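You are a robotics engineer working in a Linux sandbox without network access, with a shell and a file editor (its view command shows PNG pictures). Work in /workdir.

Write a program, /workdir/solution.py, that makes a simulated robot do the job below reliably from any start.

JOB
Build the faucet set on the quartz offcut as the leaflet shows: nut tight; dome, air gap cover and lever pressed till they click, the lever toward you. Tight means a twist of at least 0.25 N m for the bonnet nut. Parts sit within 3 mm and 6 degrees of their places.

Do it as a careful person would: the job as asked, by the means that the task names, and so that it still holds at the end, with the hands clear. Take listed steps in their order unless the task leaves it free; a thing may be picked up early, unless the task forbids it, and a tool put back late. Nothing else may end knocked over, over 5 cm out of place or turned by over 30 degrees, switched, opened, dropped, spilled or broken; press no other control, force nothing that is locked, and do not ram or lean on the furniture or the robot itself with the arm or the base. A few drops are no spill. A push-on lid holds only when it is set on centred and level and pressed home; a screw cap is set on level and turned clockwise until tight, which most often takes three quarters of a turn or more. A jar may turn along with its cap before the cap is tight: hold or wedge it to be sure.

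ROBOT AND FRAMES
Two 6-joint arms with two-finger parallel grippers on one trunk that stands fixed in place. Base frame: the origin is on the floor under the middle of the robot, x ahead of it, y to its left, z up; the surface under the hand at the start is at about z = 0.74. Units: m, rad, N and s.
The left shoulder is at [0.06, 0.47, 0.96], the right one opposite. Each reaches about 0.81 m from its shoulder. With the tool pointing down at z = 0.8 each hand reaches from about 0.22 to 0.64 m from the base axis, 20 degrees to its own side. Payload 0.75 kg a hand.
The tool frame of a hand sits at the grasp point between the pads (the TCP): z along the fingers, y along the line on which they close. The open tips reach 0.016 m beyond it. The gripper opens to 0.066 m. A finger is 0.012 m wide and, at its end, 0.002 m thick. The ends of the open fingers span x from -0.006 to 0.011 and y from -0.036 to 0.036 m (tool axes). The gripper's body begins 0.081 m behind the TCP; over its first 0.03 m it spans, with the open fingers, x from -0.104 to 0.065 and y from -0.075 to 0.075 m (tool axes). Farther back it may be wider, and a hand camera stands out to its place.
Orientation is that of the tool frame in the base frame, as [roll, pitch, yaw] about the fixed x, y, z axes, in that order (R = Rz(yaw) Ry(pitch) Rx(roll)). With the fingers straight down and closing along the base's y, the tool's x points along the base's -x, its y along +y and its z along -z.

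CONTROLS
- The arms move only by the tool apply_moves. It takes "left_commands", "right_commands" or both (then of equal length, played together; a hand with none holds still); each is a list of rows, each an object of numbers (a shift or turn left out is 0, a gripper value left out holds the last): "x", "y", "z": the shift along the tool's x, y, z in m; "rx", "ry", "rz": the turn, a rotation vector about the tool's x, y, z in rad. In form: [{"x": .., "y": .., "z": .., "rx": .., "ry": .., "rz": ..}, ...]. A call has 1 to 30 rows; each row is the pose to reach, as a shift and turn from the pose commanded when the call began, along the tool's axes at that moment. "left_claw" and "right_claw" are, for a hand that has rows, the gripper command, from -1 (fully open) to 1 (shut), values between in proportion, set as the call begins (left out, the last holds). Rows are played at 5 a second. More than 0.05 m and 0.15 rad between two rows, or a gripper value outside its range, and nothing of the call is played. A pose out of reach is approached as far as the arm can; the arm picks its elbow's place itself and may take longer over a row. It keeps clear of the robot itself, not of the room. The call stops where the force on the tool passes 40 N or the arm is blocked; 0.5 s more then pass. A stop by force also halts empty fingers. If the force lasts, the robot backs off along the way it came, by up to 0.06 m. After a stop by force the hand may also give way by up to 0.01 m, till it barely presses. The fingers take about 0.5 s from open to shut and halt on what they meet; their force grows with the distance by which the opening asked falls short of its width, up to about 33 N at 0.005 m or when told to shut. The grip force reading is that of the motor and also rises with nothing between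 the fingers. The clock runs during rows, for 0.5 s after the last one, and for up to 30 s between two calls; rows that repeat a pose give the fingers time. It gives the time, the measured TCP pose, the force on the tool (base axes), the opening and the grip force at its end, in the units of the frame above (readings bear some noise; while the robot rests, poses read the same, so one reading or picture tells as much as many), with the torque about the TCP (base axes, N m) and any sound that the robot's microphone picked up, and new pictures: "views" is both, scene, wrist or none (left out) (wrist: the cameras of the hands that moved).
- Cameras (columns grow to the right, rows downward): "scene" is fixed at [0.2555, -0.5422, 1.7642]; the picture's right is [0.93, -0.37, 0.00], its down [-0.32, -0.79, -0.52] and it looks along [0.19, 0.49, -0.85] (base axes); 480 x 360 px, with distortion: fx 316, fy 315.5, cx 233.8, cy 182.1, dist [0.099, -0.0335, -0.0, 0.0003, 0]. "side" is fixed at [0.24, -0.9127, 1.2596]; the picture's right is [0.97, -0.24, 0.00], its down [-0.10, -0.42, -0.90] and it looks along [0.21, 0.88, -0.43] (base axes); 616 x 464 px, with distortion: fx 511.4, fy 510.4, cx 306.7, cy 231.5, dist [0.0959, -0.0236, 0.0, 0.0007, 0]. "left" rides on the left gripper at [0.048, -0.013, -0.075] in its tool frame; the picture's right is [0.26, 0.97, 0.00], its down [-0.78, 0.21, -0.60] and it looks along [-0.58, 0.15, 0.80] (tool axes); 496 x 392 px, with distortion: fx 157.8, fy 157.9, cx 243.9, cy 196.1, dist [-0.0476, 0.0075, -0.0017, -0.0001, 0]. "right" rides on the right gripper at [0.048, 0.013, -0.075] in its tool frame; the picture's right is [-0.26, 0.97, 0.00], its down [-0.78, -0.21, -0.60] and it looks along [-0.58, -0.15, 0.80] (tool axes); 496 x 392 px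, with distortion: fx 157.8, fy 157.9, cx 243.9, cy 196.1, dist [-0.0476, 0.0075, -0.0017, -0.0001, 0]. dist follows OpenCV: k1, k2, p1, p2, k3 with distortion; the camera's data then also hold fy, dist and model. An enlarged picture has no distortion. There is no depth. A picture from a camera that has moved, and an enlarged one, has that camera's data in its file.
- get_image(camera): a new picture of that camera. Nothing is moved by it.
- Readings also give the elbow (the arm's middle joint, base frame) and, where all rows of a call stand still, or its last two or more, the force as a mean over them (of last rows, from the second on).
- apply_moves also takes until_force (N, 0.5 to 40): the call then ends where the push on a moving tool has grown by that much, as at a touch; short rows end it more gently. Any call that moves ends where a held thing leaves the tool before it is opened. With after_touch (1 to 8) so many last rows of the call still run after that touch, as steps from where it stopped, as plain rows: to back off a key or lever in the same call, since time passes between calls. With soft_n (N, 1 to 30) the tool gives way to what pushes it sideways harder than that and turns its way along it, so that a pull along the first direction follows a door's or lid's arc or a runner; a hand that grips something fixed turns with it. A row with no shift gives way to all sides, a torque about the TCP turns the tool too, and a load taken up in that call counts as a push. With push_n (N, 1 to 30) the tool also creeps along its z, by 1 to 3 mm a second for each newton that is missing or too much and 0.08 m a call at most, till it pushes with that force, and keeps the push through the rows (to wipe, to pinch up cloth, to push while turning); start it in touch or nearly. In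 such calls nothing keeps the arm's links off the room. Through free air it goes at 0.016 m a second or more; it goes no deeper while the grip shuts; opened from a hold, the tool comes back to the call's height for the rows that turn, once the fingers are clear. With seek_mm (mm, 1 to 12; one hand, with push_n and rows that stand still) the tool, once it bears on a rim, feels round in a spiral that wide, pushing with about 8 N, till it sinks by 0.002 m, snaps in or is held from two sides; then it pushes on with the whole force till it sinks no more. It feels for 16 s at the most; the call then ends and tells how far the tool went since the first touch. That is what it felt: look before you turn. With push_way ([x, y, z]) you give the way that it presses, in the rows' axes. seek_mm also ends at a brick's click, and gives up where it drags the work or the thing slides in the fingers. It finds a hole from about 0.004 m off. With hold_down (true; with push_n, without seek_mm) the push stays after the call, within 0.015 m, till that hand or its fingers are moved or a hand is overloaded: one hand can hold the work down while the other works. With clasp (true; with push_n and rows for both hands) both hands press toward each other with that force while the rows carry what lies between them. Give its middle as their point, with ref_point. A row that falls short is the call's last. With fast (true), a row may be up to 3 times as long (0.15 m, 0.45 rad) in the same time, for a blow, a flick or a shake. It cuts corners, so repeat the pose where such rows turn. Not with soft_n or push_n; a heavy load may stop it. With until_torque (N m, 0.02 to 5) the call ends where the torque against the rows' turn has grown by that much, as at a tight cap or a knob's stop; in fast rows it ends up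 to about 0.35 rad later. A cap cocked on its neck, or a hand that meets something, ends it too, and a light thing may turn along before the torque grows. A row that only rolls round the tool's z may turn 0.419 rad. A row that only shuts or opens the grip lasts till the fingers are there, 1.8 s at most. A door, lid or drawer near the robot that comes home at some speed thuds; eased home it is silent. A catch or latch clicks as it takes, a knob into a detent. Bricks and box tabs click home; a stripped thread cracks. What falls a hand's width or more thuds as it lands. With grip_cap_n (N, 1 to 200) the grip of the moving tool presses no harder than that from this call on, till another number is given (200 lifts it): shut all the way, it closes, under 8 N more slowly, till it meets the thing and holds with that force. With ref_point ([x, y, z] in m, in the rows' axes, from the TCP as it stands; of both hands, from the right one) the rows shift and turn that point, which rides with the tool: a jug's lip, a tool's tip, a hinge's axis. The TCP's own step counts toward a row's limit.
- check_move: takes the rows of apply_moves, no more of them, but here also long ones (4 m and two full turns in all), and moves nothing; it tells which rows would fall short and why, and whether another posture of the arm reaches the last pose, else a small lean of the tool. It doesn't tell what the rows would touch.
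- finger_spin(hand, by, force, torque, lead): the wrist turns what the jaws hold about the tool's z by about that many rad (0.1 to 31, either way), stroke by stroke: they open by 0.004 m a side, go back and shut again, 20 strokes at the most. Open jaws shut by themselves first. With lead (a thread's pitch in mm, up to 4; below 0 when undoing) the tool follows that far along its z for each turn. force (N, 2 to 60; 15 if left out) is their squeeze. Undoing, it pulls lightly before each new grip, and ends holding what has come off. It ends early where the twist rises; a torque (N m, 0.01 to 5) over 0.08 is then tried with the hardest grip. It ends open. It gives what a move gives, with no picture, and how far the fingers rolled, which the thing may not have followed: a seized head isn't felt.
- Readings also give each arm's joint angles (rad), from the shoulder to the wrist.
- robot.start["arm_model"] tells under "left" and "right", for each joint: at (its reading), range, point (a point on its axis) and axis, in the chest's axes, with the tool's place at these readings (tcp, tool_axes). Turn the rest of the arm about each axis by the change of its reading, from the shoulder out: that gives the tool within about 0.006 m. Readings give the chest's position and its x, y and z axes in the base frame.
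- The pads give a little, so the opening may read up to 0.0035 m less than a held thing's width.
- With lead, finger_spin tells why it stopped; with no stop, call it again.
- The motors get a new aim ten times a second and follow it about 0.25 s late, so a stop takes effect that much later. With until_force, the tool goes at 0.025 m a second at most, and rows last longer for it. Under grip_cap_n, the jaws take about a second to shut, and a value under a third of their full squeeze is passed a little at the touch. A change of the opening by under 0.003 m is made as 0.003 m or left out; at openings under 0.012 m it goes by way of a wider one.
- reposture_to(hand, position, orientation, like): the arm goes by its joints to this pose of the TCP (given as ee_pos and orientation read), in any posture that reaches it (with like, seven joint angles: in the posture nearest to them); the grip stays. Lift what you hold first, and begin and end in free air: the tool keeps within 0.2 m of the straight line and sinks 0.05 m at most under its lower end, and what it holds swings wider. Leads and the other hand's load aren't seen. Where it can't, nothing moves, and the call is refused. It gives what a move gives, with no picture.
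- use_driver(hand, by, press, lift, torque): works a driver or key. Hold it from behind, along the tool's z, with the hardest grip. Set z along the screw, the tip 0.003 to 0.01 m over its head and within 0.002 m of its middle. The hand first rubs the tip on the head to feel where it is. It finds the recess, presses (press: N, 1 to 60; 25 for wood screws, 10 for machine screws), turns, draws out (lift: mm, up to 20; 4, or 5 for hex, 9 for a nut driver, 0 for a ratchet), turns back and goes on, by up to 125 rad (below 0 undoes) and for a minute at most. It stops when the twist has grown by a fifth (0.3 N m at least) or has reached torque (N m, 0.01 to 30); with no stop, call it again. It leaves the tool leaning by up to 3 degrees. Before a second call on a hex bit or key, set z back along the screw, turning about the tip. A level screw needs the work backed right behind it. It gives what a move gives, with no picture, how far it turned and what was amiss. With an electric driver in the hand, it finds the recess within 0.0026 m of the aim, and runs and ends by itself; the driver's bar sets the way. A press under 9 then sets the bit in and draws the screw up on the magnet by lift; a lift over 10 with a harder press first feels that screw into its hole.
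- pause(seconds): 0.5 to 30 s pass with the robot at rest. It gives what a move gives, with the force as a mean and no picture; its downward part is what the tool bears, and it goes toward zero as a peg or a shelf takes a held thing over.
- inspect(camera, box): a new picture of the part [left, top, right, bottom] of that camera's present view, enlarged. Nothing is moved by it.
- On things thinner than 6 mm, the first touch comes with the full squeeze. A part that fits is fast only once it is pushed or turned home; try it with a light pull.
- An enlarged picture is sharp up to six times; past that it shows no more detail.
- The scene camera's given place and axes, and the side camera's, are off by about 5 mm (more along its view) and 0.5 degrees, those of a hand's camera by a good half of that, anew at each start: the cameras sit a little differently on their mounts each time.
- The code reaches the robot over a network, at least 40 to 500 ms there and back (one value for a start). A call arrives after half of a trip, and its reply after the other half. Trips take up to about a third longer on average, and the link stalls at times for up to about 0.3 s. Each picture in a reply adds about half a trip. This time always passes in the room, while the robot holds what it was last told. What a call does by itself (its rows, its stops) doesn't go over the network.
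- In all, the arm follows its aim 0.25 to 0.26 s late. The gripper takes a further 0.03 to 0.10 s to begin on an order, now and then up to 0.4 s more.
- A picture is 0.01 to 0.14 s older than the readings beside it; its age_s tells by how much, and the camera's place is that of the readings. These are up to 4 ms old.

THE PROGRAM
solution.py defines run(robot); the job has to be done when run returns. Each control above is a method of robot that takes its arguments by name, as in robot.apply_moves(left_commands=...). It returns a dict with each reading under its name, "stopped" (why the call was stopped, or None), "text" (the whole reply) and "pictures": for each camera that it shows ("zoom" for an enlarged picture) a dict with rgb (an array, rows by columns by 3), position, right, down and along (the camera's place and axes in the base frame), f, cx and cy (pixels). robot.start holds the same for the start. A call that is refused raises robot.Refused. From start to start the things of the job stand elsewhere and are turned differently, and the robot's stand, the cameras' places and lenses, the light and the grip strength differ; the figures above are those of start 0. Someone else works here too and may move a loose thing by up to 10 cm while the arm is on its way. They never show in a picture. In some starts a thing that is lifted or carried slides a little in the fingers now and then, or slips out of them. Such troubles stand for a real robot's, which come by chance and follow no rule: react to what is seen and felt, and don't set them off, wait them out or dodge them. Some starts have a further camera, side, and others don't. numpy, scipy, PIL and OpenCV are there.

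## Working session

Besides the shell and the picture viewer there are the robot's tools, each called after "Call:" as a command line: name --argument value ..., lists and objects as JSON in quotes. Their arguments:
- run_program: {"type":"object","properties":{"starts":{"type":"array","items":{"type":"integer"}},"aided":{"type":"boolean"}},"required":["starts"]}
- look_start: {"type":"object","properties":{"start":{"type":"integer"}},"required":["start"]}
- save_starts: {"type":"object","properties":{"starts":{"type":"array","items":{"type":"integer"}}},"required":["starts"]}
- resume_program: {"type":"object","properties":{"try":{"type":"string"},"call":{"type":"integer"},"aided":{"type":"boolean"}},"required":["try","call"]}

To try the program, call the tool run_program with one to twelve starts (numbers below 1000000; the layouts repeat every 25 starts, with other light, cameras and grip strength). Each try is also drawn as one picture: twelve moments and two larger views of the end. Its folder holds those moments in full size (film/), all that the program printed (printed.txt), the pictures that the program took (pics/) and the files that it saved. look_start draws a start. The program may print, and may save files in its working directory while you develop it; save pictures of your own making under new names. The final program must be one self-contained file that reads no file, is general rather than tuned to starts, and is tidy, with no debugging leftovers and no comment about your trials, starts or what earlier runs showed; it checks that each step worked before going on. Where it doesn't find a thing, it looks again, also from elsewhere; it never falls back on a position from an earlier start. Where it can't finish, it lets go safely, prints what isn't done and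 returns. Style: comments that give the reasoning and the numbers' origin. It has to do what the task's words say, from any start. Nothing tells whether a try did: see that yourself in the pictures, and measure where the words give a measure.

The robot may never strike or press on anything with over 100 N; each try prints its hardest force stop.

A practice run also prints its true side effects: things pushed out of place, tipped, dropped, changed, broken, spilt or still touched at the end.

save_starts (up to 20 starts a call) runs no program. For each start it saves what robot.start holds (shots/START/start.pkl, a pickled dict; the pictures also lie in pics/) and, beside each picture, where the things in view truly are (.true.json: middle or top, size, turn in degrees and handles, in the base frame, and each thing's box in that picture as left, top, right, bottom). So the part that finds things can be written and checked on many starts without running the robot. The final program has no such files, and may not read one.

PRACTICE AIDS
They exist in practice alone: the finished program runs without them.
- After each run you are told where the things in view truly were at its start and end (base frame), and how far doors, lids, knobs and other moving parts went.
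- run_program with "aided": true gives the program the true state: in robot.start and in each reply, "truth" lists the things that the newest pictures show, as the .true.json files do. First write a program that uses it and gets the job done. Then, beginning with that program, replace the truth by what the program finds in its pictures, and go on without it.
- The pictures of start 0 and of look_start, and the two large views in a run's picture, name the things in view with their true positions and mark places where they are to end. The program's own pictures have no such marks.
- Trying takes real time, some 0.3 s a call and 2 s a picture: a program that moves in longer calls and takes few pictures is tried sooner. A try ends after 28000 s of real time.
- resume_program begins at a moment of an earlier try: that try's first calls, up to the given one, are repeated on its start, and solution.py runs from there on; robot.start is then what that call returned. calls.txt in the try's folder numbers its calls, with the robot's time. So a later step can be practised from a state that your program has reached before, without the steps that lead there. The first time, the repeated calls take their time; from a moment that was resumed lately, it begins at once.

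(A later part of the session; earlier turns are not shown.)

View /workdir/v/a.png

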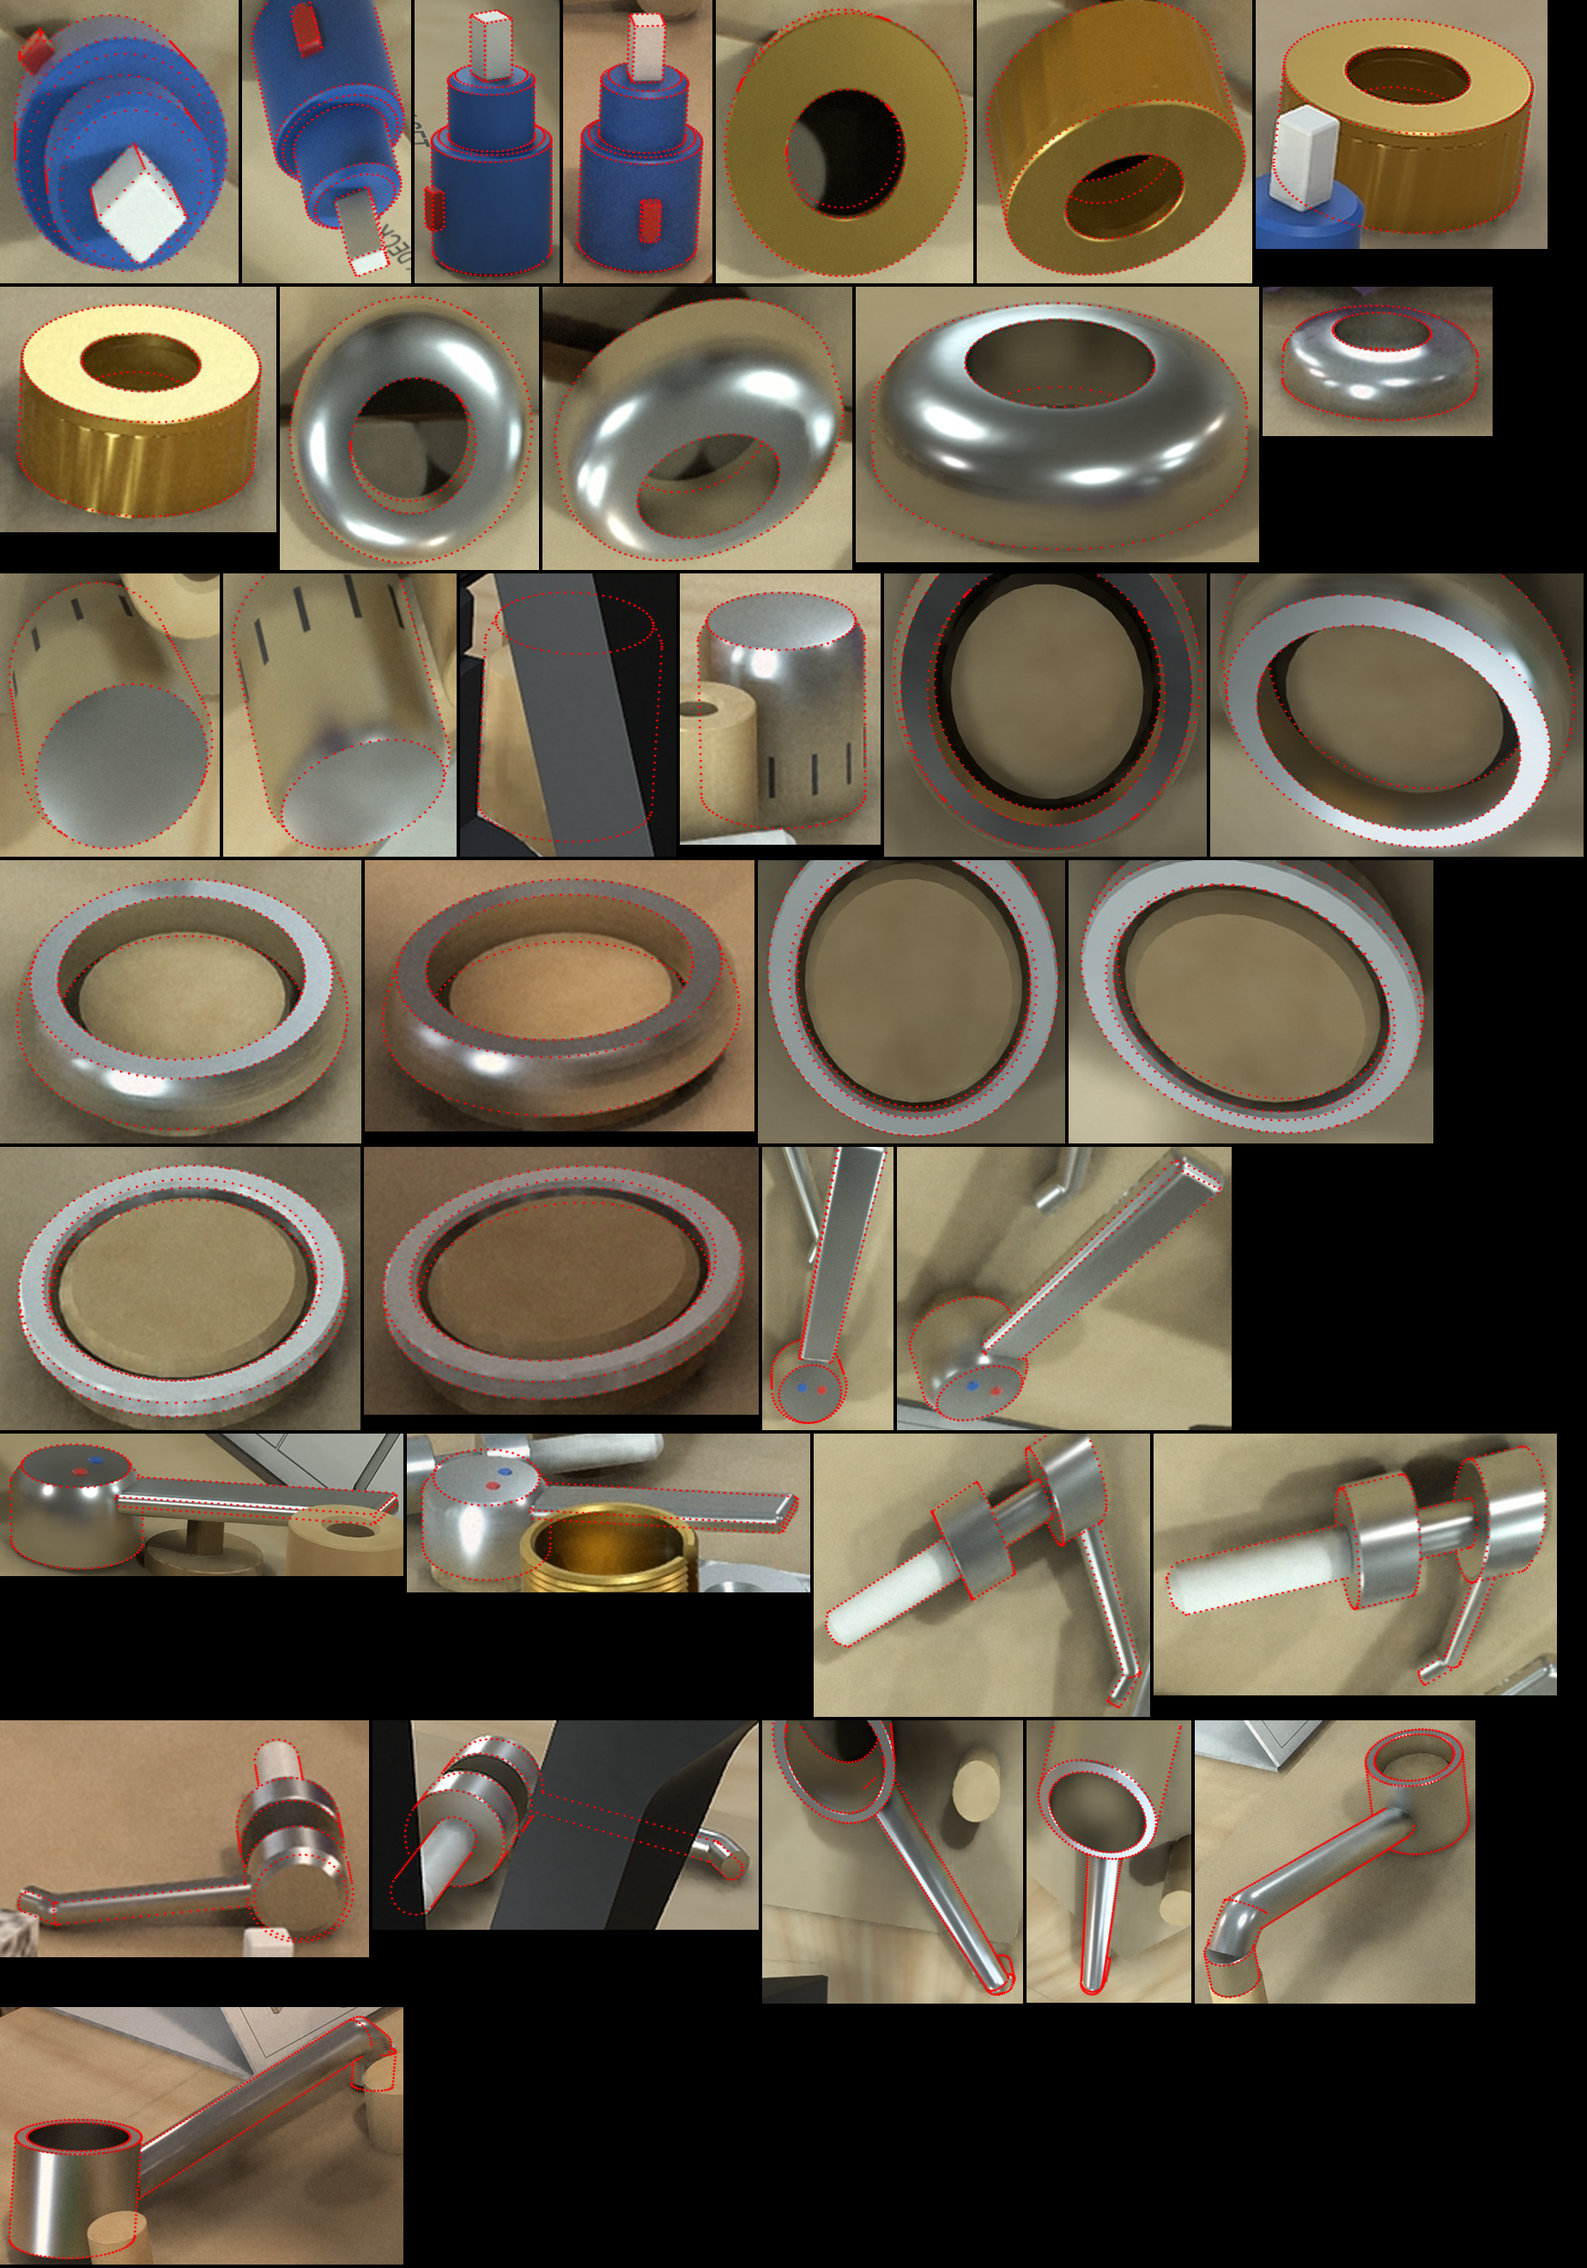

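```bash
cd /workdir; ls; ls src runs; wc -l src/*.py *.py; cat src/a_geometry.py
```

```text
base.py
dev.py
lst.py
mont.py
pics
runs
shots
show.py
solution.py
src
st_poses.pkl
start0
t.py
t2.py
t3.py
t4.py
t5.py
v
runs:
002_start1
003_start0
004_start0
005_start0
006_start10
006_start2
006_start3
006_start4
008_start2

src:
a_geometry.py
b_shapes.py
d_vision.py
   75 src/a_geometry.py
  149 src/b_shapes.py
  141 src/d_vision.py
   79 base.py
  105 dev.py
   14 lst.py
   14 mont.py
    8 show.py
  108 solution.py
   36 t.py
   37 t2.py
   12 t3.py
   20 t4.py
   56 t5.py
  854 total
import cv2
import numpy as np
from scipy.spatial import ConvexHull
from scipy.spatial.transform import Rotation

MM = 0.001
DEG = np.pi / 180
X, Y, Z = np.eye(3)


# ----------------------------------------------------------------------------
# Poses: 4x4 matrices, in metres
# ----------------------------------------------------------------------------

def rot(vector):
    return Rotation.from_rotvec(np.asarray(vector, float)).as_matrix()


def rotvec(R):
    return Rotation.from_matrix(R[..., :3, :3]).as_rotvec()


def pose(p=(0, 0, 0), R=np.eye(3)):
    T = np.eye(4)
    T[:3, :3], T[:3, 3] = R, p
    return T


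def inverse(T):
    return pose(-T[:3, :3].T @ T[:3, 3], T[:3, :3].T)


def apply(T, points):
    return np.asarray(points) @ T[:3, :3].T + T[:3, 3]


def moved(T, shift=(0, 0, 0), turn=(0, 0, 0)):
    """T shifted, and turned about its own origin, both along the outer axes."""
    return pose(T[:3, 3] + shift, rot(turn) @ T[:3, :3])


def difference(A, B):
    """The shift and turn that bring B to A, as six numbers."""
    return np.r_[A[:3, 3] - B[:3, 3], rotvec(A[:3, :3] @ B[:3, :3].T)]


def norm(v):
    return np.linalg.norm(v, axis=-1)


def unit(v):
    v = np.asarray(v, float)
    return v / np.maximum(norm(v)[..., None], 1e-12)


def wrap(angle):
    return (angle + np.pi) % (2 * np.pi) - np.pi


def bearing(v):
    return np.arctan2(v[..., 1], v[..., 0])


def swing(a, b):
    """The smallest turn, as a rotation vector, that brings direction a to b."""
    axis = np.cross(a, b)
    if norm(axis) < 1e-9:
        return np.pi * unit(np.cross(a, [0.6, 0.8, 0.1])) * (np.dot(a, b) < 0)
    return unit(axis) * np.arctan2(norm(axis), np.dot(a, b))


def angle_between(a, b):
    return np.arccos(np.clip(np.sum(unit(a) * unit(b), -1), -1, 1))
```

```bash
cd /workdir; cat src/b_shapes.py; cat src/d_vision.py
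```

```text
# ----------------------------------------------------------------------------
# Solids: what a camera can see of them and what a hand can bump into
# ----------------------------------------------------------------------------

def spaced(a, b, step):
    """Points about a step apart along the line from a to b."""
    n = max(1, int(round(norm(b - a) / step)))
    return a + (b - a) * ((np.arange(n) + 0.5) / n)[:, None]


def edge_rows(points, tangent, normal_a, normal_b, crease):
    """Edge samples: place, direction, both faces' normals, and how plainly the
    edge shows where it isn't part of the outline (0 to 1)."""
    columns = [np.broadcast_to(c, points.shape) for c in (points, tangent, normal_a, normal_b)]
    return np.column_stack(columns + [np.full(len(points), float(crease))])


class Turned:
    """A solid of revolution. The profile lists (radius, height[, crease]) in
    mm with the material on its left; one that doesn't end on the axis closes
    on itself."""

    def __init__(self, material, profile, at=(0, 0, 0), axis=Z, step=2 * MM):
        self.material = material
        self.frame = pose(np.array(at) * MM, rot(swing(Z, unit(axis))))
        closed = profile[0][0] > 0
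        crease = [p[2] if len(p) > 2 else 0 for p in profile]
        corners = np.array([p[:2] for p in profile], float) * MM
        self.a = corners if closed else corners[:-1]
        self.b = np.roll(corners, -1, 0)[:len(self.a)]
        flat = unit(self.b - self.a)[:, ::-1] * [1, -1]
        self.radius = norm(corners).max()

        def ring(r, z, count, phase=0.0):
            t = (np.arange(count) + phase) * 2 * np.pi / count
            return np.column_stack([r * np.cos(t), r * np.sin(t), np.full(count, z)])

        edges, skin = [], []
        for i, (r, z) in enumerate(corners):
            if r > 0:
                n = max(16, int(2 * np.pi * r / step))
                edges.append(edge_rows(ring(r, z, n), ring(1, 0, n, n / 4), ring(*flat[i - 1], n),
                                       ring(*flat[i], n), crease[i]))
        for a, b, normal in zip(self.a, self.b, flat):
            # 64 facets keep the outline within 0.12 % of the radius.
            for r, z in spaced(a, b, step) if abs(normal[0]) > 0.05 else ():
                edges.append(edge_rows(ring(r, z, 64), ring(*unit(b - a), 64), ring(*normal, 64, -0.5),
                                       ring(*normal, 64, 0.5), 0))
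            for r, z in spaced(a, b, 1.5 * step):
                n = max(4, int(2 * np.pi * r / (1.5 * step)))
                skin.append(np.hstack([ring(r, z, n), ring(*normal, n)]))
        self.edges, self.skin = np.vstack(edges), np.vstack(skin)
        for table in self.edges, self.skin:
            for k in range(0, table.shape[1] - 2, 3):
                table[:, k:k + 3] = table[:, k:k + 3] @ self.frame[:3, :3].T
            table[:, :3] += self.frame[:3, 3]
        self.middle = self.frame[:3, 3]

    def hit(self, origin, rays):
        """The multiple of each ray at which it first meets the solid."""
        o, d = (origin - self.middle) @ self.frame[:3, :3], rays @ self.frame[:3, :3]
        rise = self.b[:, 1] - self.a[:, 1]
        rise = np.where(np.abs(rise) < 2e-5, 2e-5, rise)     # a flat face as a very blunt cone
        slope = (self.b[:, 0] - self.a[:, 0]) / rise
        r0, dr = self.a[:, 0] + slope * (o[2] - self.a[:, 1]), slope * d[:, 2:]
        A = (d[:, :2] ** 2).sum(1)[:, None] - dr ** 2
        B = (d[:, :2] @ o[:2])[:, None] - r0 * dr
        square = B * B - A * (o[:2] @ o[:2] - r0 ** 2)
        root, A = np.sqrt(np.maximum(square, 0)), np.where(A == 0, 1e-18, A)
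        best = np.full(len(d), np.inf)
        for t in (-B - root) / A, (-B + root) / A:
            along = (o[2] + t * d[:, 2:] - self.a[:, 1]) / rise
            best = np.minimum(best, np.where((square >= 0) & (along >= 0) & (along <= 1) & (t > 0), t, np.inf).min(1))
        return best


class Hull:
    """The convex hull of corners given in mm."""

    def __init__(self, material, corners, crease=1.0, step=2 * MM):
        self.material = material
        hull = ConvexHull(np.array(corners, float) * MM)
        self.corners = hull.points[hull.vertices]
        self.planes = np.unique(hull.equations.round(7) + 0.0, axis=0)
        self.middle = self.corners.mean(0)
        self.radius = norm(self.corners - self.middle).max()
        edges, skin = [], []
        for i, (facet, neighbours) in enumerate(zip(hull.simplices, hull.neighbors)):
            normal = hull.equations[i, :3]
            for k, j in enumerate(neighbours):
                bend = angle_between(normal, hull.equations[j, :3])
                if j > i and bend > 1e-3:
                    a, b = hull.points[np.delete(facet, k)]
                    edges.append(edge_rows(spaced(a, b, step), unit(b - a), normal, hull.equations[j, :3],
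                                           crease * (bend > 30 * DEG)))
            a, b, c = hull.points[facet]
            for u, v in zip(spaced(a, b, 1.5 * step), spaced(c, b, 1.5 * step * norm(b - c) / norm(b - a))):
                line = spaced(u, v, 1.5 * step)
                skin.append(np.hstack([line, np.broadcast_to(normal, line.shape)]))
        self.edges, self.skin = np.vstack(edges), np.vstack(skin)

    def hit(self, origin, rays):
        rate = rays @ self.planes[:, :3].T
        t = -(self.planes[:, :3] @ origin + self.planes[:, 3]) / np.where(rate == 0, 1e-18, rate)
        enter, leave = np.where(rate < 0, t, -np.inf).max(1), np.where(rate >= 0, t, np.inf).min(1)
        return np.where((enter <= leave) & (enter > 0), enter, np.inf)


def block(material, xs, ys, zs, **options):
    return Hull(material, [(x, y, z) for x in xs for y in ys for z in zs], **options)


def rod(material, radius, start, end):
    way = np.subtract(end, start)
    return Turned(material, [(0, 0), (radius, 0), (radius, norm(way)), (0, norm(way))], start, way)


class Shape:
    """Solids that move as one."""

    def __init__(self, *solids):
        self.solids = solids
        self.edges = np.vstack([s.edges for s in solids])
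        self.skin = np.vstack([s.skin for s in solids])
        self.materials = np.concatenate([[s.material] * len(s.skin) for s in solids])
        self.edge_materials = np.concatenate([[s.material] * len(s.edges) for s in solids])
        self.hull = self.edges[ConvexHull(self.edges[:, :3]).vertices, :3]
        self.middle = (self.hull.min(0) + self.hull.max(0)) / 2
        self.radius = norm(self.hull - self.middle).max()

    def hit(self, T, origin, rays):
        origin, rays = (origin - T[:3, 3]) @ T[:3, :3], rays @ T[:3, :3]
        best, directions = np.full(len(rays), np.inf), unit(rays)
        for solid in self.solids:
            to = solid.middle - origin
            near = np.flatnonzero(to @ to - (directions @ to) ** 2 < solid.radius ** 2)
            if len(near):
                best[near] = np.minimum(best[near], solid.hit(origin, rays[near]))
        return best


def unhidden(eye, points, scene):
    """Which points can be seen from the eye past a list of (shape, pose)."""
    clear = np.ones(len(points), bool)
    for shape, T in scene:
        clear[clear] = shape.hit(T, eye, points[clear] - eye) > 1
    return clear


# ----------------------------------------------------------------------------
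# Pictures, and fitting a solid's edges to them
# ----------------------------------------------------------------------------

def sample(image, pixels):
    """The image's values at pixels (..., 2), interpolated."""
    flat = pixels.reshape(-1, 2).astype(np.float32)
    padded = np.vstack([flat, np.zeros((-len(flat) % 512 or 512, 2), np.float32)]).reshape(-1, 512, 2)
    values = cv2.remap(image, padded, None, cv2.INTER_LINEAR, borderMode=cv2.BORDER_REPLICATE)
    return values.reshape(-1, *image.shape[2:])[:len(flat)].reshape(pixels.shape[:-1] + image.shape[2:])


class Picture:
    """An enlarged (hence undistorted) picture. Its pose has x to the right, y
    down and z along the view; `scene` lists what may hide other things."""

    def __init__(self, data):
        self.rgb = data["rgb"]
        self.f, self.centre = data["f"], np.array([data["cx"], data["cy"]])
        self.size = np.array(self.rgb.shape[1::-1])
        axes = np.column_stack([data["right"], data["down"], data["along"]])
        self.T = pose(data["position"], Rotation.from_matrix(axes).as_matrix())
        self.scene = []
        # Ratios make contrast independent of the exposure. Shadows change only
        # the first of the three tones, so the two colour tones count for more.
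        smooth = cv2.GaussianBlur(self.rgb.astype(np.float32), (0, 0), 1.1) + 12
        mix = np.float32([[1 / 3, 1 / 3, 1 / 3], [1, 0, -1], [-0.5, 1, -0.5]])
        self.tones = np.log(smooth) @ mix.T
        level = cv2.GaussianBlur(smooth, (0, 0), 5)
        self.dx, self.dy = (cv2.Sobel(smooth, cv2.CV_32F, i, 1 - i, scale=1 / 8) / level @ mix.T * np.float32([1, 1.5, 1.5])
                            for i in (1, 0))

    @property
    def eye(self):
        return self.T[:3, 3]

    def project(self, points):
        local = (points - self.eye) @ self.T[:3, :3]
        return self.centre + self.f * local[..., :2] / np.maximum(local[..., 2:], 1e-4)

    def rays(self, pixels):
        flat = (pixels - self.centre) / self.f
        return np.concatenate([flat, np.ones_like(flat[..., :1])], -1) @ self.T[:3, :3].T

    def inside(self, pixels, border=2):
        return np.all((pixels > border) & (pixels < self.size - 1 - border), -1)

    def contour(self, shape, T, limit=500):
        """The shape's visible edges: points, pixels, unit normals in the
        picture (outward on the outline), weights and rows in shape.edges."""
        E = shape.edges
        to_eye = (self.eye - T[:3, 3]) @ T[:3, :3] - E[:, :3]
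        front_a, front_b = (np.einsum("ij,ij->i", to_eye, E[:, k:k + 3]) > 0 for k in (6, 9))
        weight = np.where(front_a != front_b, np.maximum(E[:, 12], 0.7), E[:, 12] * front_a)
        rows = np.flatnonzero(weight > 0)
        rows = rows[self.inside(self.project(apply(T, E[rows, :3])))]
        rows = rows[::1 + len(rows) // (2 * limit)]
        outward = unit(E[rows, 6:9] + E[rows, 9:12]) @ T[:3, :3].T
        points = apply(T, E[rows, :3])
        # Lifted off its own surface, so that this can't hide it.
        clear = unhidden(self.eye, points + 0.2 * MM * outward + 0.5 * MM * unit(self.eye - points),
                         [(shape, T)] + self.scene)
        rows, points, outward = rows[clear], points[clear], outward[clear]
        pixels = self.project(points)
        along = unit(self.project(points + 1e-4 * E[rows, 3:6] @ T[:3, :3].T) - pixels)
        normals = along[:, ::-1] * [1, -1]
        flipped = np.einsum("ij,ij->i", normals, self.project(points + 1e-4 * outward) - pixels) < 0
        return points, pixels, np.where(flipped[:, None], -normals, normals), weight[rows], rows

    def edges_across(self, pixels, normals, reach):
        """Along each normal, the offsets of the edges that run square to it,
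        and their strengths from 0 to 1."""
        offsets = np.arange(-reach - 1, reach + 2)
        at = pixels[:, None] + offsets[:, None] * normals[:, None]
        dx, dy = sample(self.dx, at), sample(self.dy, at)
        nx, ny = normals[:, 0, None, None], normals[:, 1, None, None]
        across, along = norm(dx * nx + dy * ny), norm(dy * nx - dx * ny)
        before, here, after = across[:, :-2], across[:, 1:-1], across[:, 2:]
        peak = (here >= before) & (here > after) & self.inside(at[:, 1:-1], 1)
        # Grain gives about 0.005 a pixel, chrome's side against the board 0.02.
        square = np.maximum(here - 2 * along[:, 1:-1], 0)
        strength = peak * square / (here + 0.02)
        fraction = 0.5 * (before - after) / np.minimum(before - 2 * here + after, -1e-9)
        keep = np.argsort(-strength, 1)[:, :6]
        return (np.take_along_axis(offsets[1:-1] + np.clip(fraction, -0.5, 0.5), keep, 1),
                np.take_along_axis(strength, keep, 1))

    def motion(self, points, normals, pivot):
        """Pixels along the normals for a small shift and turn about the pivot."""
        local = (points - self.eye) @ self.T[:3, :3]
        g = np.column_stack([normals, -np.einsum("ij,ij->i", normals, local[:, :2]) / local[:, 2]])
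        g = (g * self.f / local[:, 2:]) @ self.T[:3, :3].T
        return np.hstack([g, np.cross(points - pivot, g)])

    def support(self, shape, T, width=1.5):
        """How much of the shape's contour lies on edges (0 to 1), and how many
        samples of it are in sight."""
        _, pixels, normals, weight, _ = self.contour(shape, T)
        if len(pixels) < 8:
            return 0.0, len(pixels)
        offsets, strength = self.edges_across(pixels, normals, int(3 * width))
        found = (strength * np.exp(-0.5 * (offsets / width) ** 2)).max(1)
        return float(found @ weight / weight.sum()), len(pixels)


def doubt(shift, turn):
    """Information matrix for standard deviations (a number or one an axis)."""
    return np.diag(1 / np.r_[np.broadcast_to(shift, 3), np.broadcast_to(turn, 3)] ** 2)


def fit(pictures, shape, T, prior, widths=(8, 4, 2, 1.2), expected=None):
    """Moves the pose T till the shape's contours lie on the pictures' edges.

    Each contour point is drawn to the edges near it, within a width (pixels)
    that shrinks round by round; the prior ties the pose to the expected one.
    Returns the pose and its information matrix.
    """
    expected = T if expected is None else expected
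    information = prior
    for width in widths:
        parts = []
        for picture in pictures:
            points, pixels, normals, weight, _ = picture.contour(shape, T)
            if len(points):
                # Neighbouring samples share their errors: a picture counts as 60 of them.
                parts.append((picture.motion(points, normals, T[:3, 3]), weight * min(1, 60 / weight.sum()),
                              *picture.edges_across(pixels, normals, int(2.5 * width) + 2)))
        if not parts:
            break
        J, weight, offsets, strength = (np.concatenate(column) for column in zip(*parts))
        away, step = difference(T, expected), np.zeros(6)
        for w in np.linspace(width, max(0.55 * width, 1.0), 6):
            pull = strength ** 2 * np.exp(-0.5 * ((offsets - (J @ step)[:, None]) / w) ** 2)
            total = pull.sum(1)
            trust = weight * total / (total + 0.12) / (0.5 * w) ** 2
            information = prior + J.T @ (trust[:, None] * J)
            step = np.linalg.solve(information, J.T @ (trust * (pull * offsets).sum(1) / (total + 1e-9)) - prior @ away)
        T = moved(T, step[:3], step[3:])
    return T, information
```

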